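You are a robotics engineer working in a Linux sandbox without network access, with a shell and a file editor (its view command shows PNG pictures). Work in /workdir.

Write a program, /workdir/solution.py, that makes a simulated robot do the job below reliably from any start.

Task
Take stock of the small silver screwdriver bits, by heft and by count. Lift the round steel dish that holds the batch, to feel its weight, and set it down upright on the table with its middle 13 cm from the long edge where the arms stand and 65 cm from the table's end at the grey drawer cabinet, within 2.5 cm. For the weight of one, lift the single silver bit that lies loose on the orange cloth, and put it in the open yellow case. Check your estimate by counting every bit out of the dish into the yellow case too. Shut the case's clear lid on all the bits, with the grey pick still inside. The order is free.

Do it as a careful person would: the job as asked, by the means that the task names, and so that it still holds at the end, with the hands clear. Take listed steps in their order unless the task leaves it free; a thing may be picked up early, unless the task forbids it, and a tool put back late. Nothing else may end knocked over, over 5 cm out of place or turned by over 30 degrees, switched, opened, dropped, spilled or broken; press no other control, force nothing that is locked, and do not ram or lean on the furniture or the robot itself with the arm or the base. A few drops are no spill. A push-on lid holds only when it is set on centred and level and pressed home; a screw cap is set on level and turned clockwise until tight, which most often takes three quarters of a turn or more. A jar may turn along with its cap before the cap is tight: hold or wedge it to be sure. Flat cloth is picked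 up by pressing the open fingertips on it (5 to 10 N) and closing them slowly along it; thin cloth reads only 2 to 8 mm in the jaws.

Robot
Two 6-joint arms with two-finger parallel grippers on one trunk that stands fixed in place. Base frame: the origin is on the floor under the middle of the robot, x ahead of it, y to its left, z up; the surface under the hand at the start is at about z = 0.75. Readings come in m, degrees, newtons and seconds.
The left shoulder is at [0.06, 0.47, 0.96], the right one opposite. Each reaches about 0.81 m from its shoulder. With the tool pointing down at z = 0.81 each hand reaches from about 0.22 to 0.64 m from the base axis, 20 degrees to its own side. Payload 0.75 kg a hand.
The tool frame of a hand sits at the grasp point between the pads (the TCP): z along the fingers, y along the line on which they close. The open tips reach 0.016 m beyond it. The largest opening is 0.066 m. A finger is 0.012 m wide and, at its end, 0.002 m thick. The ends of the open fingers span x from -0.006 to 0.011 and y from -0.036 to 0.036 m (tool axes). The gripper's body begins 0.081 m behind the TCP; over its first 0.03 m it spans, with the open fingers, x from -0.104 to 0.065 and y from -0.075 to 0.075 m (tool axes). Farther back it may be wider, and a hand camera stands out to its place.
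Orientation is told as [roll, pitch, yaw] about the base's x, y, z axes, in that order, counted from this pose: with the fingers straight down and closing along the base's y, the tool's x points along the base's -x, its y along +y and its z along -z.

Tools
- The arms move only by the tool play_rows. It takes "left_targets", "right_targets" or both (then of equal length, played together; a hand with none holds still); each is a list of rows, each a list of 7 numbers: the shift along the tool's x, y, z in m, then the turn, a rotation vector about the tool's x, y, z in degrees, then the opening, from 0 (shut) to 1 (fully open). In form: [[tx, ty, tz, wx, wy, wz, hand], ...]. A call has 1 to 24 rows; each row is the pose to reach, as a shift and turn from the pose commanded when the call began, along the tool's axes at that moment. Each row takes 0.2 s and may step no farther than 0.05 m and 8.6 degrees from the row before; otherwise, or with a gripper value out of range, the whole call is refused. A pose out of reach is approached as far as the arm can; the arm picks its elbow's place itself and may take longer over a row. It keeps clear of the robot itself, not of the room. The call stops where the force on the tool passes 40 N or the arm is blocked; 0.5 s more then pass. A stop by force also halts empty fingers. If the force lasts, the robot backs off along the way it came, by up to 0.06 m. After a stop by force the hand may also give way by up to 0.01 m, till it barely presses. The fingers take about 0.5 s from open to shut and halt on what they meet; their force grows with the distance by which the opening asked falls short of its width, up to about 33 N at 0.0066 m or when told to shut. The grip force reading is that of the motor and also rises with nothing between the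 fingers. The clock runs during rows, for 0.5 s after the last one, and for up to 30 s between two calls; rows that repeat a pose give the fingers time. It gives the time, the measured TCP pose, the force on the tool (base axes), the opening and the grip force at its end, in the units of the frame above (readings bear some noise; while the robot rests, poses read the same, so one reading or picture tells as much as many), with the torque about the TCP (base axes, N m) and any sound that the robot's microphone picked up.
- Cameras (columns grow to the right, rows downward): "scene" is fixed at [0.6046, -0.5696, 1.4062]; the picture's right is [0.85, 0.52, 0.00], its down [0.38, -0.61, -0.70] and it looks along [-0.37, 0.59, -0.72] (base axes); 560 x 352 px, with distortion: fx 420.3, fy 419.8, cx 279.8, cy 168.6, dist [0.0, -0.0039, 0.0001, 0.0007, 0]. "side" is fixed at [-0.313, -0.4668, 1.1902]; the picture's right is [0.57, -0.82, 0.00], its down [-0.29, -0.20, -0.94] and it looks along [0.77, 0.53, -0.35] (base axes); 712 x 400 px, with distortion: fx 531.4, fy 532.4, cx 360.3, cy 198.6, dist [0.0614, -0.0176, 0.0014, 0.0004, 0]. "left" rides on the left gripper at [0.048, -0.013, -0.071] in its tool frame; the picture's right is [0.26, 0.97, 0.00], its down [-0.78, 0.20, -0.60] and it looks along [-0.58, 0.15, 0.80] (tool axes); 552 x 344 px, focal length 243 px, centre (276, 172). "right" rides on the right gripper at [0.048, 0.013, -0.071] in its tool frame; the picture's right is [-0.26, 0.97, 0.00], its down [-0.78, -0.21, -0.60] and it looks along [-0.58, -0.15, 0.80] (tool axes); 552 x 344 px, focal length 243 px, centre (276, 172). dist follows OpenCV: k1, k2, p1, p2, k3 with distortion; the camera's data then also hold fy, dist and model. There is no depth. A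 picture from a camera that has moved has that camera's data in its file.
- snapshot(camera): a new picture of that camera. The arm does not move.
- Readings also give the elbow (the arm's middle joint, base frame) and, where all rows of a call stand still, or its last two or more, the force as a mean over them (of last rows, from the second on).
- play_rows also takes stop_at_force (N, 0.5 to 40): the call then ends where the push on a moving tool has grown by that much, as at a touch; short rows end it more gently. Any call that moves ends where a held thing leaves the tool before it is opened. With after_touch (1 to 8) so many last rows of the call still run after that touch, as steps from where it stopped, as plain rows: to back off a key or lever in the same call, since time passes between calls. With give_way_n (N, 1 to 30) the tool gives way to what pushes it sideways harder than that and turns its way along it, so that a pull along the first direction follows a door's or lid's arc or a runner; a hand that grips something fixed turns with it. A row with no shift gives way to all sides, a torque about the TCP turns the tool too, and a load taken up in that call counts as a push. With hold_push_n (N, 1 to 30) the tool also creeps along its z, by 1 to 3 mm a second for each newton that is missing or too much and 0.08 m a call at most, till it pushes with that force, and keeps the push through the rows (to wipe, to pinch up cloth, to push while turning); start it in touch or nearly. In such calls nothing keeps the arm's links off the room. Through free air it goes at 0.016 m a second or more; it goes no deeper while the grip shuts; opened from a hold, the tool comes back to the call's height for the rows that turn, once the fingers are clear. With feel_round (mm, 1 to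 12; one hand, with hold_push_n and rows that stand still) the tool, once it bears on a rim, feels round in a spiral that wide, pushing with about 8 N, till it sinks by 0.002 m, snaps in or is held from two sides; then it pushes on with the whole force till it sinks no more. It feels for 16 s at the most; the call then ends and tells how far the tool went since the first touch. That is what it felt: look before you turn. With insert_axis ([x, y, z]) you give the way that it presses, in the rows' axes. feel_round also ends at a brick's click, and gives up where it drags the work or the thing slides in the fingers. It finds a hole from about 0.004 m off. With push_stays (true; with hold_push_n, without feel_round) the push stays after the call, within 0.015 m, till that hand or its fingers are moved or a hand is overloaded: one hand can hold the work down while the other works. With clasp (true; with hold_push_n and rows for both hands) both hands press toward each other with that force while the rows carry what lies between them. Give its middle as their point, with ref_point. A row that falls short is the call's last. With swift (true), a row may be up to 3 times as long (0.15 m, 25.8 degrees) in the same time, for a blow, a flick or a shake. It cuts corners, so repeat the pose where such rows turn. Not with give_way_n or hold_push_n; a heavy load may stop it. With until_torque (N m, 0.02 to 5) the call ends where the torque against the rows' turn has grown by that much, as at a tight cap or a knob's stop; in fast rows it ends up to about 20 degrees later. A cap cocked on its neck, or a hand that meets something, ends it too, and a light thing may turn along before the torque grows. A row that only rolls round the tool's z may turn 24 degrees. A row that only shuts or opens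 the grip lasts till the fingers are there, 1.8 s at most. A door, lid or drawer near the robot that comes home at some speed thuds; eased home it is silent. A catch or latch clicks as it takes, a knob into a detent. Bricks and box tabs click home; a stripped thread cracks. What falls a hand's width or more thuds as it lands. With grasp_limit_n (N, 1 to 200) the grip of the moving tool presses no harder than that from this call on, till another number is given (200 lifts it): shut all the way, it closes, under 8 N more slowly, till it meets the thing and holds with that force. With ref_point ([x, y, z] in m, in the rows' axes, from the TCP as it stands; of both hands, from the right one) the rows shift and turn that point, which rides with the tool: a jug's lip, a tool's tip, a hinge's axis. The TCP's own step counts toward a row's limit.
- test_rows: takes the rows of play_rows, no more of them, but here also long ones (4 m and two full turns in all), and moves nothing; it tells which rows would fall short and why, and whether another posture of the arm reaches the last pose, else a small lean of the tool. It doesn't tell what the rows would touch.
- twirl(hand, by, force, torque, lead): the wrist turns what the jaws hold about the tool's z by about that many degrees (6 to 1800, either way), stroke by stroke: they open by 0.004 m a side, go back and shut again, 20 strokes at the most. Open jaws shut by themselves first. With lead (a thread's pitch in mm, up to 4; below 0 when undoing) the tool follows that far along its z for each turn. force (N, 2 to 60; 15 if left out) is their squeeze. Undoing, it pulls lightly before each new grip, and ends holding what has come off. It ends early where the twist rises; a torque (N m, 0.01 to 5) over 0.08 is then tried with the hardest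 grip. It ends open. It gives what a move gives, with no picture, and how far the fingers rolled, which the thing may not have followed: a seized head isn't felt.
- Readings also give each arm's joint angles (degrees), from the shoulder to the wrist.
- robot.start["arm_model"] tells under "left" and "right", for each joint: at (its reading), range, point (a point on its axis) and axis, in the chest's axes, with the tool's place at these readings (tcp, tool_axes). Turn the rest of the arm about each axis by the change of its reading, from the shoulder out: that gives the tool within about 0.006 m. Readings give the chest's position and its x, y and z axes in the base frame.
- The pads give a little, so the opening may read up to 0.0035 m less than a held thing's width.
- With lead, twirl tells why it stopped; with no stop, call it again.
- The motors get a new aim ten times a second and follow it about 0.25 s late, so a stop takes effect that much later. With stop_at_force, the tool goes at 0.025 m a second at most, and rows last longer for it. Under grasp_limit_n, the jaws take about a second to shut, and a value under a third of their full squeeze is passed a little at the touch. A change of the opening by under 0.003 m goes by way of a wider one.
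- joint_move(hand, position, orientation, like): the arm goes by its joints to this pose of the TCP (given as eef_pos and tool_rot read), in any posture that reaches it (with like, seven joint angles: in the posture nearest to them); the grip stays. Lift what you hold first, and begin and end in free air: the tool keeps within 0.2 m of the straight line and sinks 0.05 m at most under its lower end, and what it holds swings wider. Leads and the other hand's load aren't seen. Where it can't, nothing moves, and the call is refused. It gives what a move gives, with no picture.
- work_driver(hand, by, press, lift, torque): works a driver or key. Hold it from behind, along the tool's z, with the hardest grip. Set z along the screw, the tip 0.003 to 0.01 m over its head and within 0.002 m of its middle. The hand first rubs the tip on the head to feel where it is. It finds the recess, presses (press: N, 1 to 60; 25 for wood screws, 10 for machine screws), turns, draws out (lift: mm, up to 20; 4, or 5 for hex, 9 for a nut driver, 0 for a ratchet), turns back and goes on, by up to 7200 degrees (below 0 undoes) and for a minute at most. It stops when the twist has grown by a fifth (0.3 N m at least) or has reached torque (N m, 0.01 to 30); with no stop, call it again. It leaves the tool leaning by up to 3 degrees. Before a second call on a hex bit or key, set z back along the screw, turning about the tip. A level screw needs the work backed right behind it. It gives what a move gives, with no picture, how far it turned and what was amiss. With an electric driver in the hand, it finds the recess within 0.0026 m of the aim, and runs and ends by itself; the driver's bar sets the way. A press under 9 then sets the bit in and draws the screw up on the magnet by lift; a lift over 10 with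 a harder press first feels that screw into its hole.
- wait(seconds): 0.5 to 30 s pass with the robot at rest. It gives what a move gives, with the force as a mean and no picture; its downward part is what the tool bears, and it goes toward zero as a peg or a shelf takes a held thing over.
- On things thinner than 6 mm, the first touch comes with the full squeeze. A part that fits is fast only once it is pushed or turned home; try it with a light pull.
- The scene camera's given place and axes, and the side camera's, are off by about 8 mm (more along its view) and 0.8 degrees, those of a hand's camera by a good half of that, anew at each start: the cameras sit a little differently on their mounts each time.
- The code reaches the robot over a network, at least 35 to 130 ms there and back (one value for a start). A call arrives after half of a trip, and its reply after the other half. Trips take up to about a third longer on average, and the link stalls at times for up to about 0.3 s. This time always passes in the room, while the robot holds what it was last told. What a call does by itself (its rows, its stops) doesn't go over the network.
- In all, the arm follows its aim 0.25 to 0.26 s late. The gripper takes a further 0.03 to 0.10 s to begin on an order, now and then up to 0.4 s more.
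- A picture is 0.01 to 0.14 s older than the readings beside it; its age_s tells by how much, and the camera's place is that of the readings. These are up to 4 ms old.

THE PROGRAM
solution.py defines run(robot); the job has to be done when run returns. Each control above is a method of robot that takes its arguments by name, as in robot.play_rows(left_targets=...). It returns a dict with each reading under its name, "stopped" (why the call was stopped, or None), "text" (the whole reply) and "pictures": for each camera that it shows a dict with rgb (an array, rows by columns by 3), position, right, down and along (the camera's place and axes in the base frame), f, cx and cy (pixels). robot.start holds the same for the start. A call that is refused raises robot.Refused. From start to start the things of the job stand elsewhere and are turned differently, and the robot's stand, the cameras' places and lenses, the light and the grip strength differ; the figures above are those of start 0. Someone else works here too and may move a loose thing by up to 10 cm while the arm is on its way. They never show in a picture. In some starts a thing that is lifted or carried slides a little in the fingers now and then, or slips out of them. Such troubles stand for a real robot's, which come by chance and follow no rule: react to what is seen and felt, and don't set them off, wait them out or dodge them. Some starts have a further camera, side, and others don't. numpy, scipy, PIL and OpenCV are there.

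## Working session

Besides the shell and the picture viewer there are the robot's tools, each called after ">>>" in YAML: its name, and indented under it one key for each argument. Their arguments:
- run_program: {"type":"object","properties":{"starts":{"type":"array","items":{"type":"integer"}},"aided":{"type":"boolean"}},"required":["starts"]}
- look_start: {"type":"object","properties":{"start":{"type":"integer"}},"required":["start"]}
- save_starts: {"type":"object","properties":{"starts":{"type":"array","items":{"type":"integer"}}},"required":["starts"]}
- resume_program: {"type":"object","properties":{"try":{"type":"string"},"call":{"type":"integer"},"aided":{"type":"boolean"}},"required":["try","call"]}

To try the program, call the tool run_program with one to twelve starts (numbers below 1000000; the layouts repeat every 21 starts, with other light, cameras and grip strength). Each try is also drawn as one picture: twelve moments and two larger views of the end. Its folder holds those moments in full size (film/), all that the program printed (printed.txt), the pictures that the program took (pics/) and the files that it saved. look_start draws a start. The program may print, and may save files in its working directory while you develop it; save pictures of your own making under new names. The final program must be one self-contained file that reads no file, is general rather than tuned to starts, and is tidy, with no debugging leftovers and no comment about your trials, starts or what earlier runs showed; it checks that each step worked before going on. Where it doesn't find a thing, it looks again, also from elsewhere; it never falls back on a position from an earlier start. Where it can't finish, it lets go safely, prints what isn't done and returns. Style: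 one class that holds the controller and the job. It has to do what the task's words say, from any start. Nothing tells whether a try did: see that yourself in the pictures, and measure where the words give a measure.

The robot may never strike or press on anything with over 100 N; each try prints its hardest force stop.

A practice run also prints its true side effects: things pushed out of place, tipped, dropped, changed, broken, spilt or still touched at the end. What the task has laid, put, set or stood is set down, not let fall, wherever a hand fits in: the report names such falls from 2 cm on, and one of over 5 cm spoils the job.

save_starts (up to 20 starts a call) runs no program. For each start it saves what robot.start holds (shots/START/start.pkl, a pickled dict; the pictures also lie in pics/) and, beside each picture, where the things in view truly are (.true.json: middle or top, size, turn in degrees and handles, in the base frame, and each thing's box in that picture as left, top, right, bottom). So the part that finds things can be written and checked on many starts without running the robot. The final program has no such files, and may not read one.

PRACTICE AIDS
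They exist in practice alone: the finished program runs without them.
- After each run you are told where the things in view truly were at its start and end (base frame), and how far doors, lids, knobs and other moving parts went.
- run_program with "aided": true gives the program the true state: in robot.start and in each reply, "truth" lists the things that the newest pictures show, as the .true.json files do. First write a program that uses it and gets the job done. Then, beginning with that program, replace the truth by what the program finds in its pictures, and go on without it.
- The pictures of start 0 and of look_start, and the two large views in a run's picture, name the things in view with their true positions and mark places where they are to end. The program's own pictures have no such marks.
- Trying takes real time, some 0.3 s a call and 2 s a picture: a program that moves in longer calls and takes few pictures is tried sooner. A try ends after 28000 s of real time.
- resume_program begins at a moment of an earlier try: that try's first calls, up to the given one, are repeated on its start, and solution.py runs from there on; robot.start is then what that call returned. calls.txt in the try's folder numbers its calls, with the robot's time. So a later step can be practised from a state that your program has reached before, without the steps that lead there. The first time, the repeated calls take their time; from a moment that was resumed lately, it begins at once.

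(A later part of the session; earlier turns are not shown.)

```bash
cd /workdir; cat src/b_core.py
```

```text
class Stocktaker:
    """Controller, eyes and job."""

    def __init__(self, robot):
        self.robot = robot
        self.reading = robot.start
        self.state = np.zeros(33)
        self.covariance = np.diag(np.r_[ARM_SIGMA, ARM_SIGMA, [0.3, 0.3, 0.1], LOOSE["case"], LOOSE["dish"]] ** 2)
        self.state[STATE["table"]] = 0.2, -0.6, 0.0  # only a point to start the search for the corner from
        self.seen = set()
        self.hinge_votes = 0.0
        self.busy = set(HANDS)  # hands that are not parked
        self.calibrated = set()  # hands that have seen a thing closely from several sides
        self.clicked = False  # the lid's latch has been heard
        self.stowed = []  # bits seen in the case, in its axes
        self.laid = 0  # bits that the fingers have let go of in the case
        self.total = 1  # bits known of, the loose one included
        self.drops = []  # where bits left the fingers unasked
        self.misses = []  # where the fingers found no bit
        self.arms = {hand: self.make_arm(hand) for hand in HANDS}
        for hand in HANDS:
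            self.take_readings(hand)

    # ------------------------------------------------------------------ kinematics

    def make_arm(self, hand):
        start = self.robot.start
        model, picture = start["arm_model"][hand], start["pictures"][hand]
        chest = np.array(start["chest position"])
        axes = np.array(model["axis"])[JOINTS]
        position, tool = self.read_tool(hand)
        lens, lens_axes = self.read_camera(picture)
        return SimpleNamespace(
            zero=np.radians(model["at"])[JOINTS], limits=np.radians(model["range"])[JOINTS],
            points=np.array(model["point"])[JOINTS] + chest, axes=axes / np.linalg.norm(axes, axis=1)[:, None],
            tcp=np.array(model["tcp"]) + chest, tool=Rotation.from_matrix(np.array(model["tool_axes"]).T).as_matrix(),
            shoulder=np.array(model["point"][1]) + chest,
            mount=(tool.T @ (lens - position), tool.T @ lens_axes), mount_error=np.zeros(6),
            joints=None, command=(position, tool), slip=np.zeros(6), lag=SHOULDER_LAG.copy(), opening=FULL_GAP,
            taken_at=None)

    def read_tool(self, hand):
        axes = Rotation.from_euler("xyz", self.reading[hand + "_tool_rot"], degrees=True).as_matrix() @ DOWN
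        return np.array(self.reading[hand + "_eef_pos"]), axes

    @staticmethod
    def read_camera(picture):
        axes = np.column_stack([picture["right"], picture["down"], picture["along"]])
        return np.array(picture["position"]), Rotation.from_matrix(axes).as_matrix()

    def forward(self, hand, joints):
        """TCP, tool axes and Jacobian at these joint angles."""
        arm = self.arms[hand]
        rotation, shift, axes, points = np.eye(3), np.zeros(3), [], []
        for axis, point, angle in zip(arm.axes, arm.points, joints - arm.zero):
            axes.append(rotation @ axis)
            points.append(rotation @ point + shift)
            rotation = rotation @ turn(axis * angle)
            shift = points[-1] - rotation @ point
        tcp = rotation @ arm.tcp + shift
        return tcp, rotation @ arm.tool, np.vstack([np.cross(axes, tcp - points).T, np.transpose(axes)])

    def inverse(self, hand, tcp, tool, joints):
        """Joint angles near the given ones that put the tool there, or None."""
        for _ in range(40):
            now, axes, jacobian = self.forward(hand, joints)
            error = np.r_[tcp - now, turn_of(tool @ axes.T)]
            if np.abs(error).max() < 2e-6:
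                return joints
            step = np.linalg.solve(jacobian.T @ jacobian + 1e-6 * np.eye(6), jacobian.T @ error)
            joints = joints + step * min(1.0, 0.4 / np.abs(step).max())
        return None

    def true_tool(self, hand, joints, state=None):
        """Where the tool truly is when the motors read these angles."""
        errors = (self.state if state is None else state)[STATE[hand]]
        tcp, tool, _ = self.forward(hand, joints + errors[:6])
        tilt, shoulder = turn(errors[9:]), self.arms[hand].shoulder
        return shoulder + tilt @ (tcp - shoulder) + errors[6:9], tilt @ tool

    def joints_for(self, hand, pose, near=None):
        """Motor angles that truly put the fingertips at pose, or None."""
        arm, errors, tool = self.arms[hand], self.state[STATE[hand]], tool_axes(pose)
        if near is None:
            reach = pose[:2] - arm.shoulder[:2]
            bearing = np.arctan2(reach[1], reach[0])
            near = np.array([-SIDE[hand] * bearing, 0.5, 1.1, 0, 1.4, SIDE[hand] * (np.radians(pose[3]) - bearing)])
        tilt = turn(errors[9:])
        tcp = arm.shoulder + tilt.T @ (pose[:3] - tool @ TIP - errors[6:9] - arm.shoulder)
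        joints = self.inverse(hand, tcp, tilt.T @ tool, near + errors[:6])
        return None if joints is None else joints - errors[:6]

    def stretch(self, hand, pose):
        return np.linalg.norm(pose[:3] - WRIST_TO_TIP * tool_axes(pose)[:, 2] - self.arms[hand].shoulder)

    def reaches(self, hand, pose):
        if self.stretch(hand, pose) > STRETCH:
            return False
        joints, limits = self.joints_for(hand, pose), self.arms[hand].limits
        return joints is not None and (joints > limits[:, 0] + 0.06).all() and (joints < limits[:, 1] - 0.06).all()

    def pose(self, hand):
        """The true pose of the fingertips, with the yaw counted as the wrist has turned."""
        joints = self.arms[hand].joints
        tcp, tool = self.true_tool(hand, joints)
        angles = Rotation.from_matrix(tool @ DOWN).as_euler("ZXY", degrees=True)
        wound = np.degrees(SIDE[hand] * (joints[5] - joints[0]))
        angles[0] = wound + wrap(angles[0] - wound, 360)
        return np.r_[tcp + tool @ TIP, angles]

    # ------------------------------------------------------------------ motion

    def take_readings(self, hand):
        angles = np.radians(self.reading[hand + "_joint angles"])[JOINTS]
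        joints = self.inverse(hand, *self.read_tool(hand), angles)
        self.arms[hand].joints = angles if joints is None else joints

    def gap(self, hand):
        return self.reading[hand + "_finger_gap"]

    @staticmethod
    def expected_lag(arm):
        """Reading less command for each joint; arm.slip tells which way (-1 to 1) each joint last moved."""
        sinking = (arm.slip[1] + 1) / 2
        return (1 - sinking) * arm.lag[0] + sinking * arm.lag[1] - JOINT_DRAG * arm.slip

    def play(self, hand, commands, opening):
        """Play commanded tool poses; False if the robot stopped them."""
        arm = self.arms[hand]
        arm.opening = opening
        for first in range(0, len(commands), 24):
            part, (origin, axes) = commands[first:first + 24], arm.command
            rows = [np.r_[axes.T @ (tcp - origin), np.degrees(turn_of(axes.T @ tool)), opening / FULL_GAP].tolist()
                    for tcp, tool in part]
            self.reading = self.robot.play_rows(**{hand + "_targets": rows})
            self.take_readings(hand)
            stopped = self.reading["stopped"] or "out of reach" in self.reading["text"]
            arm.command = self.read_tool(hand) if stopped else part[-1]
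            self.clicked |= "click" in str(self.reading.get("heard"))
            if arm.taken_at is not None and (self.gap(hand) < EMPTY_GAP or "left the tool" in str(stopped)):
                arm.taken_at = None
                raise Slipped
            if stopped:
                return False
        return True

    def grip(self, hand, opening):
        """Open or shut the fingers; a stop by force halts them, so it may take several goes."""
        return any(self.play(hand, [self.arms[hand].command], opening) for _ in range(3))

    def move(self, hand, *poses, opening=None, speed=0.15, rest=0, free=True):
        """Take the fingertips along straight lines through poses. A free move ends in the air.

        With the arm stretched out, friction alone can set off the force stop; the move then goes on more slowly."""
        for slowness in (1, 2, 4):
            track = [self.pose(hand)]
            for pose in poses:
                change = pose - track[-1]
                stretch = max(self.stretch(hand, pose), self.stretch(hand, track[-1]))
                step = 0.2 * min(speed, np.interp(stretch, (0.5, 0.58), (0.15, 0.075))) / slowness
                count = int(max(np.linalg.norm(change[:3]) / step, np.linalg.norm(change[3:]) * slowness / 7.0)) + 1
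                track += list(np.linspace(track[-1], pose, count + 1)[1:])
            if self.follow(hand, track[1:], self.arms[hand].opening if opening is None else opening, rest, free):
                return
            apart = np.linalg.norm((track[:-1] - self.pose(hand)) * [1, 1, 1, 0.002, 0.002, 0.002], axis=1)
            poses = track[apart.argmin() + 1:]
        raise GiveUp(f"the {hand} arm is blocked")

    def follow(self, hand, track, opening, rest, free):
        """Play one row for each pose, leading every joint by its friction; in free air, learn that friction."""
        arm = self.arms[hand]
        joints, commands = arm.joints, [arm.command]
        for last, pose in zip([self.pose(hand)] + track, track):
            target = self.joints_for(hand, pose, joints)
            if target is None:
                raise GiveUp("a pose is out of the arm's reach")
            arm.slip, joints = np.clip(arm.slip + (target - joints) / 0.0025, -1, 1), target
            commands += self.steps(commands[-1], self.forward(hand, joints - self.expected_lag(arm))[:2],
                                   min(np.linalg.norm((pose - last)[:3]) + 0.014, 0.048))
        done = self.play(hand, commands[1:] + commands[-1:] * rest, opening)
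        commanded = self.inverse(hand, *arm.command, arm.joints)
        if done and free and commanded is not None:
            surprise = arm.joints - commanded - self.expected_lag(arm)
            arm.lag += np.outer([0.8 - 0.2 * arm.slip[1], 0.8 + 0.2 * arm.slip[1]], surprise)
        return done

    @staticmethod
    def steps(start, end, longest):
        """Commands from start to end, none longer than that nor turning more than a row may."""
        shift, twist = end[0] - start[0], turn_of(end[1] @ start[1].T)
        count = int(max(np.linalg.norm(shift) / longest, np.degrees(np.linalg.norm(twist)) / 8.4)) + 1
        return [(start[0] + shift * k / count, turn(twist * k / count) @ start[1]) for k in range(1, count + 1)]

    # ------------------------------------------------------------------ pictures and calibration

    def picture(self, hand):
        return self.make_view(hand, self.robot.snapshot(camera=hand)["pictures"][hand])

    def look(self, hand, table=False):
        """Take a picture with that hand's camera and learn from it; under its lid the case has another outline."""
        view = self.picture(hand)
        self.learn(view, ["table"] * table + ["case"] * (not self.clicked) + ["dish"])
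        return view

    def make_view(self, hand, picture):
        arm = self.arms[hand]
        lens, axes = self.read_camera(picture)
        tool = axes @ arm.mount[1].T
        joints = self.inverse(hand, lens - tool @ arm.mount[0], tool, arm.joints)
        rgb = cv2.GaussianBlur(picture["rgb"].astype(np.float32) / 255, (0, 0), 0.6)
        return SimpleNamespace(hand=hand, rgb=rgb, f=picture["f"], centre=np.array([picture["cx"], picture["cy"]]),
                               joints=arm.joints if joints is None else joints, gap=self.gap(hand),
                               position=None, axes=None, clear=None, found={}, moved=set())

    def on_tool(self, view, error=None):
        """The view's camera in the tool frame."""
        arm = self.arms[view.hand]
        error = arm.mount_error if error is None else error
        return SimpleNamespace(position=arm.mount[0] + error[:3], axes=turn(error[3:]) @ arm.mount[1],
                               f=view.f, centre=view.centre)

    def aim(self, view, state, own=np.zeros(6)):
        """Set the view's camera pose from a state of the filter and the picture's own small error."""
        tcp, tool = self.true_tool(view.hand, view.joints, state)
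        camera = self.on_tool(view)
        view.position, view.axes = tcp + tool @ camera.position + own[:3], turn(own[3:]) @ tool @ camera.axes

    def find_fingers(self, views):
        """Fit the camera's seat on the hand to the outline of the open fingers."""
        edges = finger_edges(FULL_GAP, -1) + finger_edges(FULL_GAP, 1)
        shares = np.linspace(0.15, 0.85, 8)
        points = np.array([start + share * run for start, run, _ in edges for share in shares])
        tangents = np.array([sense * run / np.linalg.norm(run) for _, run, sense in edges for _ in shares])
        shades = [-np.minimum(view.rgb[..., 0], 0.6) for view in views]
        camera = self.on_tool(views[0], np.zeros(6))
        normals = picture_normals(camera, points, tangents)[1]
        shifts = np.array(list(product(np.arange(-0.012, 0.0121, 0.001), repeat=3)))
        pixels = project(camera, points - shifts[:, None])[0]
        contrast = sum(sample(shade, pixels - 2 * normals) - sample(shade, pixels + 2 * normals) for shade in shades)
        error = np.r_[shifts[contrast.sum(1).argmax()], 0, 0, 0]
        sigma = np.r_[[0.004] * 3, np.radians([0.25] * 3)]
        for window in (4, 2):
            pixels = project(self.on_tool(views[0], error), points)[0]
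            found = [find_edges(shade, pixels, normals, window) for shade in shades]

            def misfit(scaled):
                pixels = project(self.on_tool(views[0], scaled * sigma), points)[0]
                return np.concatenate([((pixels - edge) * normals).sum(1)[fall > 0.06] for edge, fall in found]
                                      + [0.4 * scaled])

            error = least_squares(misfit, error / sigma, loss="soft_l1", f_scale=0.5).x * sigma
        self.arms[views[0].hand].mount_error = error

    def clear_of_fingers(self, view):
        """1 where the picture shows the room, 0 where it may show the hand's own fingers."""
        clear = np.ones(view.rgb.shape[:2], np.uint8)
        camera = self.on_tool(view)
        for side, corners in product((-1, 1), FINGER_HULLS):
            corners = (np.array(corners) / 1000 + [0, view.gap / 2, 0]) * [1, side, 1]
            cv2.fillConvexPoly(clear, cv2.convexHull(np.round(project(camera, corners)[0]).astype(np.int32)), 0)
        return cv2.erode(clear, np.ones((7, 7)), borderValue=0).astype(np.float32)

    @staticmethod
    def colours(view):
        """Masks of cloth, yellow and grey; hues are counted from the cloth's, as cameras have a colour cast."""
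        hue, saturation, value = cv2.split(cv2.cvtColor(view.rgb, cv2.COLOR_RGB2HSV))
        hue = wrap(hue, 360)
        orange = (view.clear > 0) & (saturation > 0.6) & (value > 0.35) & (hue > 5) & (hue < 26)
        cast, light = (np.median(hue[orange]), np.median(value[orange])) if orange.sum() > 500 else (17.0, 0.8)
        hue -= cast
        gloss = (saturation < 0.72) & (value > 0.85) & (hue < 20)
        cloth = (hue > -18) & ((hue < 6.5) | gloss) & (saturation > np.where(value > 0.85, 0.22, 0.55))
        yellow = (hue > 17) & (hue < 52) & (saturation > 0.4) & (value > 0.25) & ~cloth
        return {"cloth": cloth, "lit cloth": cloth & (value > 0.58 * light), "yellow": yellow,
                "grey": (saturation < 0.45) & (view.rgb[..., 2] < view.rgb[..., 0] + 0.14) & ~cloth}

    @staticmethod
    def from_above(view, places, z, *images):
        """Which of the places on the level z the view shows, and each image as seen there."""
        pixels, depth = project(view, at_height(places, z))
        known = (sample(view.clear, pixels) > 0.99) & (depth > 0.02)
        known &= np.linalg.norm(places - view.position[:2], axis=-1) < 2.2 * (view.position[2] - z)
        return [known] + [sample(np.float32(image), pixels) * known for image in images]

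    def spot_dish(self, view, masks):
        """A grey disc with cloth all round it."""
        places = grid(view.position, 0.45, 0.003)
        known, grey, cloth = self.from_above(view, places, DISH_RIM_Z, masks["grey"], masks["cloth"])
        radius = np.linalg.norm(grid((0, 0), 0.1, 0.003), axis=-1)
        whole, band = radius < DISH_RADIUS, np.abs(radius - DISH_RADIUS + 0.008) < 0.008
        ring = np.abs(radius - DISH_RADIUS - 0.009) < 0.008
        inner, outer = correlate(known, band) / band.sum(), correlate(known, ring) / ring.sum()
        filled = correlate(grey, whole) / np.maximum(correlate(known, whole), 1)
        rim, around = correlate(grey, band) / band.sum(), correlate(cloth, ring) / ring.sum()
        score = np.where((filled > 0.7) & (np.minimum(inner, outer) > 0.36), 2 * (rim + around) - inner - outer, 0)
        best = peak_of(score)
        if score[best] > 0 and rim[best] > 0.7 * inner[best] and around[best] > 0.62 * outer[best]:
            return np.r_[places[best], 0.0]
        return None

    def spot_case(self, view, masks):
        """A yellow rectangle of the case's size with cloth round it."""
        places = grid(view.position, 0.45, 0.004)
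        known, yellow, cloth = self.from_above(view, places, CASE_RIM_Z, masks["yellow"], masks["cloth"])
        radius = np.linalg.norm(grid((0, 0), 0.11, 0.004), axis=-1)
        rough = np.minimum(correlate(yellow, radius < 0.05), correlate(cloth, (radius > 0.07) & (radius < 0.11)))
        if rough.max() < 100:
            return None
        places = grid(places[peak_of(rough)], 0.13, 0.002)
        known, yellow, cloth = self.from_above(view, places, CASE_RIM_Z, masks["yellow"], masks["cloth"])
        tries = []
        for yaw in np.radians(np.arange(-90, 90, 4)):
            beyond = (np.abs(to_local(np.array([0, 0, yaw]), grid((0, 0), 0.09, 0.002))) - CASE_HALF).max(-1)
            box, ring = beyond < 0, (beyond > 0) & (beyond < 0.012)
            score = correlate(yellow - cloth, box) + correlate(cloth - yellow, ring)
            tries.append((score.max(), yaw, peak_of(score), box, ring))
        _, yaw, best, box, ring = max(tries, key=lambda one: one[0])
        shown, filled = correlate(known, box)[best], correlate(yellow, box)[best]
        edged = correlate(cloth, ring)[best] > max(0.55 * correlate(known, ring)[best], 0.3 * ring.sum())
        return np.r_[places[best], yaw] if shown > 0.55 * box.sum() and filled > 0.55 * shown and edged else None

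    def spot_table(self, view, masks, axis):
        """Points on the near edge (axis 0) or on the right end (axis 1) of the cloth and their normal, or None."""
        places = grid(view.position, 0.45, 0.003)
        known, cloth = self.from_above(view, places, TABLE_Z, masks["lit cloth"])
        cloth = cv2.morphologyEx(np.uint8(cloth > 0.5), cv2.MORPH_OPEN, np.ones((5, 5))) > 0
        first = np.expand_dims(cloth.argmax(axis), axis)
        shown = (first > 5) & np.take_along_axis(known, np.maximum(first - 5, 0), axis)
        border = np.take_along_axis(places, first[..., None], axis)[shown]
        if len(border) < 40:
            return None
        normals = heading(axis * np.pi / 2 + np.radians(np.arange(-16, 16.1, 0.5)))
        levels = border @ normals
        support = (np.abs(levels[:, None] - levels[None]) < 0.003).sum(1)
        point, best = peak_of(support)
        beyond = known & (places @ normals[:, best] < levels[point, best] - 0.008)
        if support[point, best] < 40 or beyond.sum() < 300 or cloth[beyond].mean() > 0.04:
            return None
        return border[np.abs(levels[:, best] - levels[point, best]) < 0.003], normals[:, best]

    def match(self, view, thing, place, window, part=slice(None)):
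        """Outline points of the thing (own axes), the edges found near them in the picture, and the normals."""
        red, green, blue = cv2.split(view.rgb)
        image = {"table": red - green, "case": green - blue, "dish": blue - red}[thing]
        points, normals, z = outline(thing)
        points, normals = points[part], normals[part]
        world = at_height(to_world(place, points), z)
        tangents = at_height(to_world(place * [0, 0, 1], normals[:, ::-1] * [1, -1]), 0)
        pixels, normals = picture_normals(view, world, tangents)
        edges, fall = find_edges(image, pixels, normals, window)
        shown = (sample(view.clear, pixels) > 0.99)
        shown &= np.linalg.norm(world - view.position, axis=1) < 2.4 * (view.position[2] - z)
        good = shown & (fall > 0.03) & (sample(view.clear, edges) > 0.99)
        return SimpleNamespace(thing=thing, points=points[good], z=z, edges=edges[good], normals=normals[good],
                               shown=shown.sum())

    def misfit(self, view, matches, state):
        """Pixels between outlines and edges; the last six numbers of the state are the picture's own error."""
        self.aim(view, state, state[33:])
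        return np.concatenate([((project(view, at_height(to_world(state[STATE[m.thing]], m.points), m.z))[0]
                                 - m.edges) * m.normals).sum(1) for m in matches])

    def solve(self, view, matches, prior, covariance, start, tolerances):
        """Iterated Kalman update that heeds edges less the farther they lie beyond each tolerance in turn."""
        sigma = np.concatenate([np.full(len(m.points), 3.0 if m.thing == "table" else 1.6) for m in matches])
        information, state = np.linalg.inv(covariance), start
        for tolerance in tolerances:
            error = self.misfit(view, matches, state)
            jacobian = np.zeros((len(error), 39))
            for index in np.r_[STATE[view.hand], 24:39]:
                jacobian[:, index] = (self.misfit(view, matches, state + 1e-6 * np.eye(39)[index]) - error) / 1e-6
            weighted = jacobian.T / (sigma ** 2 * (1 + (error / tolerance) ** 2))
            total = information + weighted @ jacobian
            state = state + np.linalg.solve(total, information @ (prior - state) - weighted @ error)
        self.aim(view, state, state[33:])
        return state, np.linalg.inv(total)

    def update(self, view, matches, covariance, start, tolerances):
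        state, covariance = self.solve(view, matches, np.r_[self.state, view.own], covariance, start, tolerances)
        self.state, view.own, view.covariance = state[:33], state[33:], covariance

    def learn(self, view, things):
        """Find the things in the view; update their places and the arm's calibration."""
        view.clear = self.clear_of_fingers(view)
        view.own = np.zeros(6)
        view.covariance = np.diag(np.r_[np.zeros(33), VIEW_SIGMA ** 2])
        view.covariance[:33, :33] = self.covariance + np.diag(np.r_[ARM_SIGMA, ARM_SIGMA, np.zeros(9)] * 0.02) ** 2
        self.aim(view, self.state)
        view.masks = self.colours(view)
        for thing in things:
            if thing == "table":
                self.learn_table(view)
            elif self.learn_thing(view, thing):
                view.found[thing] = self.place(thing)
            self.aim(view, self.state, view.own)
        self.covariance = view.covariance[:33, :33]
        if "case" in view.found:
            self.vote_on_hinge(view)

    def learn_table(self, view):
        points, normals, _ = outline("table")
        for axis, name in enumerate(("edge", "end")):
            line = self.spot_table(view, view.masks, axis)
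            if line is None:
                continue
            border, normal = line
            if name not in self.seen:
                self.state[24 + axis] += np.median(to_local(self.place("table"), border)[:, axis])
            elif np.median(np.abs(to_local(self.place("table"), border)[:, axis])) > 0.06:
                continue
            corner = self.place("table")[:2]
            place = np.r_[corner + normal * ((border - corner) @ normal).mean(),
                          np.arctan2(normal[1], normal[0]) - axis * np.pi / 2]
            apart = np.abs(points[:, None, 1 - axis] - to_local(place, border)[:, 1 - axis]).min(1)
            match = self.match(view, "table", place, 5, (normals[:, axis] < 0) & (apart < 0.003))
            if len(match.points) >= 8:
                self.update(view, [match], view.covariance, np.r_[self.state, view.own], (100, 20, 5, 2, 1))
                self.seen.add(name)

    def fit_outline(self, view, thing, start, covariance):
        """State, covariance and match that lay the thing's outline on the picture's edges, or None."""
        own, prior = STATE[thing], np.r_[self.state, view.own]
        state = prior.copy()
        state[own] = np.r_[start[:2], prior[own][2] + wrap(start[2] - prior[own][2], np.pi)]
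        wide = 4 + 0.004 * view.f / (view.position[2] - TABLE_Z)
        for window, tolerances in ((wide, (30, 8, 3)), (5, (2, 1)), (3, (2, 1))):
            match = self.match(view, thing, state[own], window)
            if len(match.points) < 25:
                return None
            state, spread = self.solve(view, [match], prior, covariance, state, tolerances)
        fitting = (np.abs(self.misfit(view, [match], state)) < 1.5).sum()
        return (state, spread, match) if fitting >= max(25, 0.72 * match.shown) else None

    def learn_thing(self, view, thing):
        """Fit the thing's outline as if it might have been moved; hold it to its known place if it has not."""
        own, firm, loose = STATE[thing], view.covariance.copy(), view.covariance.copy()
        loose[own, own] += np.diag(LOOSE[thing]) ** 2
        spotted = (self.spot_case if thing == "case" else self.spot_dish)(view, view.masks)
        for start in [spotted] * (spotted is not None) + [self.place(thing)] * (thing in self.seen):
            self.aim(view, self.state, view.own)
            fit = self.fit_outline(view, thing, start, loose)
            if fit:
                break
        else:
            return False
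        state, spread, match = fit
        slack = np.diag(0.004 * np.array(LOOSE[thing])) ** 2
        shift = state[own] - self.place(thing)
        if shift @ np.linalg.solve(firm[own, own] + spread[own, own] + 4 * slack, shift) > 14:
            view.moved.add(thing)
            if thing == "case":
                self.hinge_votes = min(self.hinge_votes, 0.5)
        firm[own, own] += slack
        self.update(view, [match], loose if thing in view.moved or thing not in self.seen else firm, state, (2, 1, 1))
        self.seen.add(thing)
        return True

    def place(self, thing):
        return self.state[STATE[thing]].copy()

    def vote_on_hinge(self, view):
        """The ribs in the case tell which long side bears the hinge."""
        strength = []
        for sense in (1, -1):
            ridges = []
            for start, end in sense * np.array(CASE_RIBS):
                across = (end - start)[::-1] / np.linalg.norm(end - start)
                strip = np.linspace(start, end, 30)[:, None] + np.arange(-0.004, 0.0041, 0.0005)[:, None] * across
                known, green = self.from_above(view, to_world(self.place("case"), strip), CASE_RIM_Z - 0.002,
                                               view.rgb[..., 1])
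                green = green[known.all(1)]
                if len(green) > 8:
                    ridges.append(np.median(2 * green[:, 4:-4] - green[:, :-8] - green[:, 8:], axis=0).max())
            strength.append(np.mean(ridges) if ridges else np.nan)
        self.hinge_votes += np.nan_to_num((strength[0] - strength[1]) / (np.abs(strength).sum() + 0.05))
        if self.hinge_votes < 0:
            self.hinge_votes *= -1
            self.state[STATE["case"]][2] = wrap(self.place("case")[2] + np.pi, 2 * np.pi)
```

```bash
cd /workdir; cat src/c_bits.py
```

```text
    # ------------------------------------------------------------------ finding bits

    def bit_marks(self, view, places, ground):
        """Where the view shows the places, and how much each stands out from its surroundings.

        On steel a bit differs in brightness; elsewhere it lacks colour, unlike both a shadow and a gleam."""
        z = LEVEL[ground] + BIT_WIDTH / 2
        pixels = project(view, at_height(places, z))[0]
        known = self.from_above(view, places, z)[0]
        red, green, blue = (sample(channel, pixels) for channel in cv2.split(view.rgb))
        if ground == "dish":
            contrast = np.abs(green - surroundings(green)) / (surroundings(green) + 0.2)
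            return known, known * contrast / (contrast + 0.1)
        chroma, saturation = red - blue, (red - blue) / (red + 0.02)
        if ground == "case":
            usual = np.median(saturation[known]) if known.any() else 1.0
            return known, known * np.clip(1 - saturation / surroundings(np.where(known, saturation, usual), 41), 0, 1)
        left = np.maximum(chroma / (surroundings(chroma) + 0.01), saturation / (surroundings(saturation) + 0.01))
        return known, known * np.clip(1 - left, 0, 1) * (surroundings(saturation) > 0.3)

    def bits_in_dish(self, views):
        """Bits on the dish's floor, from views of it as it now stands."""
        offsets = grid((0, 0), 0.07, BIT_RASTER)
        radius = np.linalg.norm(offsets, axis=-1)
        known, marks = np.sum([self.bit_marks(view, offsets + view.found["dish"][:2], "dish") for view in views], 0)
        marks, rings = marks / np.maximum(known, 1), np.round(radius / BIT_RASTER)
        for ring in np.unique(rings[(known > 0) & (radius > DISH_FLOOR_RADIUS - 0.012)]):
            marks[rings == ring] -= np.median(marks[(rings == ring) & (known > 0)])
        marks = np.maximum(marks, 0) * (radius < DISH_FLOOR_RADIUS)
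        return bars(offsets + self.place("dish")[:2], marks, radius < DISH_FLOOR_RADIUS - 0.003, 0.09)

    def bits_in_case(self, views):
        """Bits in the case, in its own axes, from views of it as it now stands."""
        offsets = grid((0, 0), 0.085, BIT_RASTER)
        known, marks = np.sum([self.bit_marks(view, to_world(view.found["case"], offsets), "case") for view in views], 0)
        inside = (np.abs(offsets) < CASE_HALF - 0.002).all(-1)
        marks = inside * marks / np.maximum(known, 1)
        pick = cv2.dilate(cv2.erode(np.uint8(marks > 0.35), disc(0.007)), disc(0.014))
        return bars(offsets, marks * (pick == 0), inside, 0.25, crowded=True)

    def bits_on_cloth(self, view, centre, half, least):
        """Bits that lie on the cloth within half of centre. A cord looks like a shaded bit, but runs on."""
        places = grid(centre, half + BIT_LENGTH, BIT_RASTER)
        known, cloth, red, blue = self.from_above(view, places, TABLE_Z, view.masks["cloth"] | view.masks["yellow"],
                                                  view.rgb[..., 0], view.rgb[..., 2])
        allowed = known & (cv2.blur(cloth, (25, 25)) > 0.6 * cv2.blur(np.float32(known), (25, 25)))
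        allowed &= (np.abs(places - centre[:2]) < half).all(-1) & (to_local(self.place("table"), places) > 0.008).all(-1)
        allowed &= (np.abs(to_local(self.place("case"), places) - [0.01, 0]) > CASE_HALF + [0.01, 0]).any(-1)
        dark = cv2.connectedComponents(np.uint8((red < 0.45) & (blue >= 0.42 * red)))[1]

        def runs_on(bit):
            apart = np.abs(to_local(bit, places))
            patch = np.isin(dark, dark[(apart < [0.014, 0.004]).all(-1)]) & (dark > 0)
            return (patch & (apart > [0.02, 0.008]).any(-1)).sum() > 10

        found = bars(places, self.bit_marks(view, places, "cloth")[1], allowed, least)
        return [bit for bit in found if not runs_on(bit)]
```

```bash
cd /workdir; sed -n 1,330p src/d_job.py
```

```text
    # ------------------------------------------------------------------ finding a way

    def bearing(self, hand, point):
        x, y = point[:2] - self.arms[hand].shoulder[:2]
        return np.degrees(np.arctan2(y, x))

    def distance(self, hand, *points):
        return max(np.linalg.norm(point[:2] - self.arms[hand].shoulder[:2]) for point in points)

    def hand_for(self, *points):
        """The hand that has to reach least far."""
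        return min(HANDS, key=lambda hand: self.distance(hand, *points))

    def eye_for(self, point):
        """The hand that is out already, if it can look at the point."""
        return next((hand for hand in self.busy if self.distance(hand, point) < 0.69), self.hand_for(point))

    def leaned(self, hand, pose, roll_only=False):
        """The pose, with the fingers leaned away from the shoulder as far as it takes to ease the arm."""
        ahead, aside = heading(np.radians(self.bearing(hand, pose) - pose[3]))
        step = np.r_[0, 0, 0, 0, (np.sign(aside), 0) if roll_only else (aside, -ahead)]
        return next((option for option in pose + np.arange(40)[:, None] * step if
                     self.stretch(hand, option) <= min(EASY_STRETCH + 0.002 * np.hypot(*option[4:]), STRETCH)), pose)

    def raised(self, hand, pose, z):
        return self.leaned(hand, pose + UP * max(z - pose[2], 0))

    def over_case(self, hand, u, v, z, roll_only=False):
        case = self.place("case")
        return self.leaned(hand, np.r_[to_world(case, [u, v]), z, np.degrees(case[2]), 0, 0], roll_only)

    def room(self, points, dish=None):
        """How far points keep from the robot's plate, the case, its open lid and, if dish is 1, the outside of
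        the dish's wall or, if it is -1, its inside."""
        z = points[:, 2]
        u, v = to_local(self.place("case"), points[:, :2]).T
        beyond = [(points[:, 0] - PLATE_X, z - PLATE_Z),
                  (np.abs(u) - CASE_HALF[0], np.abs(v) - CASE_HALF[1], z - CASE_RIM_Z - LID_DEPTH * self.clicked)]
        if not self.clicked:
            beyond.append((np.abs(u - 0.064) - 0.028, np.abs(v) - CASE_HALF[1], z - 0.821))
        if dish:
            wall = DISH_RADIUS - (DISH_RIM_Z - z) * np.tan(np.radians(DISH_SLANT))
            beyond.append((dish * (np.linalg.norm(points[:, :2] - self.place("dish")[:2], axis=1) - wall),
                           z - DISH_RIM_Z))
        return min(np.max(sides, axis=0).min() for sides in beyond)

    def travel(self, hand, goal, opening=None):
        """Go to a pose with the other hand out of the way, rising as needed; a held bit is kept low, in case it slips."""
        for other in self.busy - {hand}:
            self.park(other)
        self.busy.add(hand)
        arm, start = self.arms[hand], self.pose(hand)
        gap = arm.opening if opening is None else opening
        levels = TRAVEL_LEVELS if arm.taken_at is None else (BIT_LEVEL,) + TRAVEL_LEVELS
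        first, last = self.raised(hand, start, levels[0]), self.raised(hand, goal, levels[0])
        count = max(np.linalg.norm((last - first)[:3]) / 0.029, np.linalg.norm((last - first)[3:]) / 6.8)
        route = np.linspace(first, last, int(count) + 2)
        clear = [next((z for z in levels if self.room(hand_points(self.raised(hand, pose, z), gap), dish=1) > 0.005),
                      levels[-1]) for pose in route]
        route = [self.raised(hand, pose, z) for pose, z in zip(route, maximum_filter1d(clear, 3))]
        self.move(hand, *route, goal, opening=gap, rest=1)

    def park(self, hand):
        self.busy.discard(hand)
        self.move(hand, self.raised(hand, self.pose(hand), TRAVEL_LEVELS[-1]))
        self.move(hand, PARKED[hand], opening=FULL_GAP, rest=1)

    # ------------------------------------------------------------------ looking round

    def survey(self):
        """Find the table's corner, the case and the dish."""
        first = {hand: self.make_view(hand, self.robot.start["pictures"][hand]) for hand in HANDS}
        for hand in reversed(HANDS):
            self.park(hand)
        for hand in HANDS:
            view = self.picture(hand)
            self.find_fingers([first[hand], view])
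            self.learn(view, ["table"])
            self.learn(first[hand], ["case", "dish"])
        for done, (x, y, pitch) in enumerate(LOOKOUTS):
            if done >= 2 and self.seen >= {"edge", "end", "case", "dish"}:
                break
            hand = self.hand_for(np.array([x, y]))
            self.travel(hand, self.leaned(hand, np.array([x, y, 0.99, 0, 0, pitch])))
            self.look(hand, table=True)
        if not self.seen >= {"edge", "end"}:
            raise GiveUp("the table's corner was not seen")
        for thing in {"case", "dish"} - self.seen:
            self.find(thing, np.array([0.39, 0.0]))

    def look_at(self, hand, point, swing, z):
        """A view of a point on the table from a little before it, swung round it by so many degrees."""
        yaw = self.bearing(hand, point) + swing
        self.travel(hand, self.leaned(hand, np.r_[point[:2] - 0.07 * heading(np.radians(yaw)), z, yaw, 0, 0]), FULL_GAP)
        return self.look(hand)

    def spots_round(self, point):
        """Places on the table to look at, nearest to the point first."""
        spots = [np.array(spot) for spot in product((0.28, 0.39, 0.5), np.arange(-0.42, 0.43, 0.12))]
        return sorted(spots, key=lambda spot: np.linalg.norm(spot - point[:2]))

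    def find(self, thing, near):
        for spot in self.spots_round(near):
            if thing in self.look_at(self.eye_for(spot), spot, 0, 0.93).found:
                return
        raise GiveUp(f"the {thing} is nowhere to be seen")

    def inspect(self, hand, thing):
        """Three close views of the thing as it now stands, from different sides; they also calibrate the arm."""
        views = []
        sense = np.sign(self.pose(hand)[3] - self.bearing(hand, self.place(thing))) or 1.0
        for swing, z in 2 * [(45, 0.865), (0, 0.85), (-45, 0.845), (-22, 0.87), (22, 0.85)]:
            view = self.look_at(hand, self.place(thing), sense * swing, z)
            if thing in view.found:
                views = [view] + views * (thing not in view.moved)
            elif not views:
                self.find(thing, self.place(thing))
            if len(views) == 3:
                self.calibrated.add(hand)
                return views
        raise GiveUp(f"the {thing} cannot be made out")

    # ------------------------------------------------------------------ holding and weighing

    def load(self, hand):
        return -self.reading.get(hand + "_mean force", self.reading[hand + "_wrist_force"])[2]

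    def weigh(self, hand):
        """The load on the hand; the mean of rising and sinking cancels most of the joints' friction."""
        pose, loads = self.pose(hand), []
        for stop in (pose + 0.012 * UP, pose):
            self.move(hand, stop, speed=0.05, rest=4)
            loads.append(self.load(hand))
        return np.mean(loads)

    def touch_down(self, hand, pose):
        """Feel for the ground at a pose, then come just down to it; False if the fingers meet something higher."""
        self.move(hand, pose + 0.009 * UP, speed=0.05, rest=1)
        for depth in (0.002, 0.005):
            self.move(hand, pose - depth * UP, speed=0.025, rest=1, free=False)
            ground = self.pose(hand)[2] - pose[2]
            if ground > 0.0015 - depth:
                break
        if ground > 0.006:
            return False
        self.move(hand, pose + (ground + 0.01) * UP, speed=0.05)
        self.move(hand, pose + (ground + 0.004) * UP, speed=0.025, rest=1)
        for depth in (0.0, 0.001, 0.002, 0.003):
            self.move(hand, pose + (ground - depth) * UP, speed=0.025, rest=1, free=False)
            if self.pose(hand)[2] < pose[2] + ground + 0.0006:
                break
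        return True

    def take(self, hand, widest):
        """Shut the fingers; True if they hold something no wider than that."""
        if self.grip(hand, 0.0) and EMPTY_GAP < self.gap(hand) < widest:
            self.arms[hand].taken_at = self.pose(hand)[2]
        return self.arms[hand].taken_at is not None

    def release(self, hand, opening):
        self.arms[hand].taken_at = None
        self.grip(hand, opening)

    def let_go(self):
        """Set down what a hand still holds, and take both hands away."""
        for hand in list(self.busy):
            arm, pose = self.arms[hand], self.pose(hand)
            if arm.taken_at is not None:
                level, arm.taken_at = arm.taken_at, None
                self.move(hand, pose + UP * (level - pose[2]), speed=0.04, free=False)
                self.release(hand, PICK_GAP)
            self.park(hand)

    # ------------------------------------------------------------------ the bits

    def pick_pose(self, hand, bit, ground):
        """Fingertips on the ground on either side of the bit, shifted across it where a wall is near; or None."""
        bearing, across, options = self.bearing(hand, bit), heading(bit[2] + np.pi / 2), []
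        for half_turn, shift in product((0, -180, 180), (0, 0.002, -0.002, 0.004, -0.004, 0.0055, -0.0055)):
            swing = wrap(np.degrees(bit[2]) - bearing, 180) + half_turn
            pose = self.leaned(hand, np.r_[bit[:2] + shift * across, LEVEL[ground], bearing + swing, 0, 0])
            room = self.room(hand_points(pose + 0.002 * UP, PICK_GAP), dish=-1 if ground == "dish" else 1)
            if room > -0.006 and self.reaches(hand, pose):
                options.append((min(room, 0.003) - 0.3 * abs(shift) - 1e-5 * abs(swing), pose))
        return max(options, key=lambda option: option[0])[1] if options else None

    def hover(self, hand, pose):
        """A view from as low over the pose as the open fingers have room for."""
        for z in pose[2] + np.arange(0.04, 0.1, 0.01):
            if self.room(hand_points(self.raised(hand, pose, z), FULL_GAP), dish=1) > 0.005:
                break
        self.travel(hand, self.raised(hand, pose, z), FULL_GAP)
        return self.look(hand)

    def line_up(self, hand, bit, ground, views):
        """Hover over a bit and look again; the pose to take it in, or None. The views showed it in the dish."""
        for _ in range(3):
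            pose = self.pick_pose(hand, bit, ground)
            if pose is None:
                return None
            view = self.hover(hand, pose)
            if ground == "cloth":
                bits = self.bits_on_cloth(view, bit, 0.04, 0.17)
            else:
                bits = [] if "dish" in view.moved else self.bits_in_dish(views + [view] * ("dish" in view.found))
            if not bits:
                return None
            last, bit = bit, min(bits, key=lambda other: np.linalg.norm(other[:2] - bit[:2]))
            if np.linalg.norm(bit[:2] - last[:2]) < 0.012 and abs(wrap(bit[2] - last[2], np.pi)) < 0.3:
                return self.pick_pose(hand, bit, ground)
        return None

    def pick(self, hand, bit, ground, views):
        """Take a bit and lift it; False if the fingers did not get it."""
        pose = self.line_up(hand, bit, ground, views)
        if pose is None:
            return False
        weigh = ground == "cloth" and not self.stowed
        tare = self.weigh(hand) if weigh else 0.0
        self.grip(hand, PICK_GAP)
        held = self.touch_down(hand, pose) and self.take(hand, 0.0045 if ground == "cloth" else 0.009)
        if not held:
            self.release(hand, 0.012)
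        self.move(hand, self.raised(hand, pose, TRAVEL_LEVELS[0]), speed=0.06)
        if held and weigh:
            print(f"One bit weighs {self.weigh(hand) - tare:.1f} N; the joints tell no finer than about 1 N.")
        return held

    def put_in_case(self, hand):
        """Lay the held bit in a free place of the case."""
        slot = max(CASE_SLOTS, key=lambda slot: min([1] + [np.abs(to_local(bit, slot) / [0.02, 0.012]).max()
                                                           for bit in self.stowed]))
        for z in (BIT_LEVEL, 0.795, 0.795, 0.84, 0.795, 0.87, 0.795):
            self.travel(hand, self.over_case(hand, *slot, z))
            view = self.look(hand)
            if z < 0.8 and "case" in view.found and "case" not in view.moved:
                break
        else:
            raise GiveUp("the case is not under the hand")
        self.move(hand, self.over_case(hand, *slot, CASE_FLOOR_Z + 0.012), speed=0.05, rest=1)
        self.move(hand, self.over_case(hand, *slot, CASE_FLOOR_Z + 0.001), speed=0.03, rest=1, free=False)
        self.release(hand, self.gap(hand) + 0.006)
        self.laid += 1
        self.move(hand, self.over_case(hand, *slot, TRAVEL_LEVELS[0]), speed=0.06)

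    def ferry(self, hand, bit, ground, views=None):
        """Take one bit to the case and count what lies there afterwards; False if no bit was lifted."""
        if hand not in self.calibrated:
            self.inspect(hand, "case")
        try:
            if not self.pick(hand, bit, ground, views):
                self.misses.append(bit[:2])
                return False
            self.put_in_case(hand)
        except Slipped:
            self.drops.append(self.pose(hand)[:2])
        self.stowed = self.bits_in_case(self.inspect(hand, "case"))
        return True

    def untried(self, bits):
        """The bits, less those that the fingers have missed too often for how clearly they show."""
        return [bit for bit in bits
                if sum(np.linalg.norm(bit[:2] - miss) < 0.008 for miss in self.misses) < bit[3] / 0.06]

    def fetch_from_cloth(self, near, looks):
        """Search the cloth round a point and ferry the first bit that is found; faint ones count in a second round."""
        for sense, least in ((1, 0.26), (-1, 0.17)):
            for done, spot in enumerate(self.spots_round(near)[:looks]):
                view = self.look_at(self.eye_for(spot), spot, sense * 25 * (-1) ** done, 0.87)
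                for bit in self.untried(self.bits_on_cloth(view, spot, 0.14, least))[:2]:
                    if self.ferry(self.hand_for(bit, self.place("case")), bit, "cloth"):
                        return True
        return False

    def stow_loose_bit(self):
        self.inspect(self.hand_for(self.place("case")), "case")
        for looks in (6, 6, 6, 24, 6):
            fetched = self.fetch_from_cloth(self.drops.pop() if self.drops else self.place("case"), looks)
            if self.stowed or (self.laid and not fetched):
                self.drops.clear()
                return
        raise GiveUp("it was not found or not held")

    def count_out(self):
        """Ferry bits till the dish is seen empty, then gather those that were dropped or are missing."""
        doubts = 0  # faint marks followed up in vain
        for _ in range(30):
            hand = self.hand_for(self.place("dish"), self.place("case"))
            views = self.inspect(hand, "dish")
            bits = self.untried(self.bits_in_dish(views))
            clear = [bit for bit in bits if bit[3] > 0.17]
            self.total = max(self.total, len(self.stowed) + len(clear))
            missing = self.total - len(self.stowed)
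            if clear:
                self.ferry(hand, clear[0], "dish", views)
            elif bits and doubts < (8 if missing else 2):
                doubts += not self.ferry(hand, bits[0], "dish", views)
            elif self.drops:
                self.fetch_from_cloth(self.drops.pop(), 4)
            elif not missing or not self.fetch_from_cloth(self.place("case"), 12):
                break
        else:
            raise GiveUp("the dish does not get empty")
        counted = max(len(self.stowed), min(self.laid, self.total))
        print(f"By count the batch is {self.total - 1} bits; with the loose one, {counted} lie in the case.")
        if counted < self.total:
            print(f"Not done: {self.total - counted} of the bits could not be found again.")

    # ------------------------------------------------------------------ the dish

    def goal(self):
        return to_world(self.place("table"), GOAL_ON_TABLE)

    def look_at_goal(self):
        """See the goal and the table's edge before it in one picture."""
        hand = self.eye_for(self.goal())
        self.travel(hand, self.leaned(hand, np.array([0.29, self.goal()[1], 0.97, 0, 0, 25])), FULL_GAP)
        self.look(hand, table=True)

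    def plan_carry(self, target):
        """Hand, side of the rim and free spot that bring the dish nearest to the target."""
        centre = self.place("dish")[:2]
        for spot in np.linspace(target, centre, int(np.linalg.norm(target - centre) / 0.01) + 2):
            if self.room(dish_points(spot, 0)) < 0 and np.linalg.norm(spot - centre) > 0.001:
                continue
            for hand in sorted(HANDS, key=lambda hand: self.distance(hand, centre, spot)):
                for azimuth in SIDE[hand] * np.array([112, 127, 97, 142, 82, 157, 67]):
                    poses = [rim_pose(hand, place, azimuth, RIM_DEPTH, lift)
                             for place in (centre, spot) for lift in (0, HEFT_LIFT)]
```

```bash
cd /workdir; sed -n 331,800p src/d_job.py
```

```text
                    if all(self.reaches(hand, pose) and self.room(hand_points(pose, RIM_GAP)) > 0.003 for pose in poses):
                        return hand, azimuth, spot
        raise GiveUp("no hand can take the dish")

    def dish_route(self, start, end):
        """Waypoints that lead the dish past the front of the case, and the lift that clears what is in the way."""
        route = np.linspace(start, end, int(np.linalg.norm(end - start) / 0.015) + 2)
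        for point in route[1:-1]:
            while point[0] > PLATE_X + DISH_RADIUS + 0.008 and self.room(dish_points(point, 0)) < 0.005:
                point[0] -= 0.004
        clear = min(self.room(dish_points(point, CARRY_LIFT - 0.015)) for point in route) > 0
        return route, CARRY_LIFT if clear else 0.1

    def carry_dish(self, target, weigh=False):
        """Take the dish by its wall and set it down at or towards the target; False if it was not held throughout."""
        hand, azimuth, spot = self.plan_carry(target)
        if hand not in self.calibrated:
            self.inspect(hand, "dish")
            return False

        def at(depth, lift=0.0, centre=None):
            return rim_pose(hand, self.place("dish")[:2] if centre is None else centre, azimuth, depth, lift)

        for depth in (-0.09, -0.03):
            self.travel(hand, self.leaned(hand, at(depth)), FULL_GAP)
            view = self.look(hand)
            if "dish" not in view.found or "dish" in view.moved:
                return False
        tare = self.weigh(hand) if weigh else 0.0
        self.move(hand, at(-0.01), opening=RIM_GAP, speed=0.05)
        self.move(hand, at(RIM_DEPTH), speed=0.05, rest=1)
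        held = self.take(hand, 0.008)
        try:
            if held:
                route, lift = self.dish_route(self.place("dish")[:2], spot)
                self.move(hand, at(RIM_DEPTH, CARRY_LIFT), speed=0.05)
                if weigh:
                    self.move(hand, at(RIM_DEPTH, HEFT_LIFT), speed=0.05)
                    print(f"The dish with its batch weighs about {self.weigh(hand) - tare:.1f} N.")
                self.move(hand, *[at(RIM_DEPTH, lift, point) for point in route], speed=0.08)
                self.move(hand, at(RIM_DEPTH, 0.018, spot), speed=0.04, free=False)
                self.move(hand, at(RIM_DEPTH, -0.002, spot), speed=0.03, rest=1, free=False)
        except Slipped:
            held = False
        self.release(hand, 0.025)
        pose = self.pose(hand)
        self.state[STATE["dish"]][:2] += pose[:2] - at(RIM_DEPTH)[:2]
        self.covariance[STATE["dish"], STATE["dish"]] += np.diag([0.01, 0.01, 0]) ** 2
        self.move(hand, pose + at(-0.04) - at(RIM_DEPTH), speed=0.06)
        return held

    def heft_dish(self):
        """Lift the dish with its batch; it goes to its goal now unless it is handier for counting where it stands."""
        self.look_at_goal()
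        for _ in range(7):
            dish, case = self.place("dish")[:2], self.place("case")
            target = min([dish, self.goal()], key=lambda spot: self.distance(self.hand_for(spot, case), spot, case))
            if self.carry_dish(target, weigh=True):
                return
            self.inspect(self.eye_for(self.place("dish")), "dish")
        raise GiveUp("the dish could not be held")

    def place_dish(self):
        for _ in range(8):
            self.inspect(self.eye_for(self.place("dish")), "dish")
            self.look_at_goal()
            if np.linalg.norm(self.place("dish")[:2] - self.goal()) < GOAL_SLACK:
                return
            self.carry_dish(self.goal())
        raise GiveUp("the dish does not come to its place")

    # ------------------------------------------------------------------ the lid

    def shut_lid(self):
        """Sweep the lid over with the shut fingers and press on it till the latch clicks."""
        for _ in range(4):
            hand = self.hand_for(self.place("case"))
            self.inspect(hand, "case")

            def at(u, z):
                return self.over_case(hand, u, 0, z, roll_only=True)

            self.travel(hand, at(-0.02, 0.86))
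            if "case" in self.look(hand).moved:
                continue
            self.travel(hand, at(0.115, 0.86), 0.0)
            self.move(hand, at(0.115, 0.767), speed=0.06)
            angles = [131, 125, 120, 115, 110, 105, 100, 92, 85, 72, 60, 45, 30, 16, 3]
            self.move(hand, *[at(*lid_push(angle)) for angle in angles], at(-0.018, 0.776), speed=0.05, free=False)
            for z in (0.768, 0.764, 0.76):
                if not self.clicked:
                    self.move(hand, at(-0.018, z), speed=0.03, rest=1, free=False)
            self.move(hand, at(-0.025, TRAVEL_LEVELS[0]), speed=0.06)
            if self.clicked:
                return
        raise GiveUp("its latch did not click")

    # ------------------------------------------------------------------ the job

    def attempt(self, step, name):
        """Do a step, once more if it fails; True if it worked."""
        for last in (False, True):
            try:
                step()
                return True
            except (GiveUp, self.robot.Refused) as reason:
                if last:
                    print(f"Not done: {name} ({reason}).")
                self.let_go()
        return False

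    def work(self):
        if not self.attempt(self.survey, "the whole job"):
            return
        loose = self.attempt(self.stow_loose_bit, "putting the loose bit in the case")
        self.attempt(self.heft_dish, "hefting the dish")
        if self.attempt(self.count_out, "counting the bits into the case") and loose:
            self.attempt(self.shut_lid, "shutting the lid")
        else:
            print("Not done: shutting the lid (bits are still out).")
        self.attempt(self.place_dish, "setting the dish in its place")
        self.let_go()


def run(robot):
    Stocktaker(robot).work()
```

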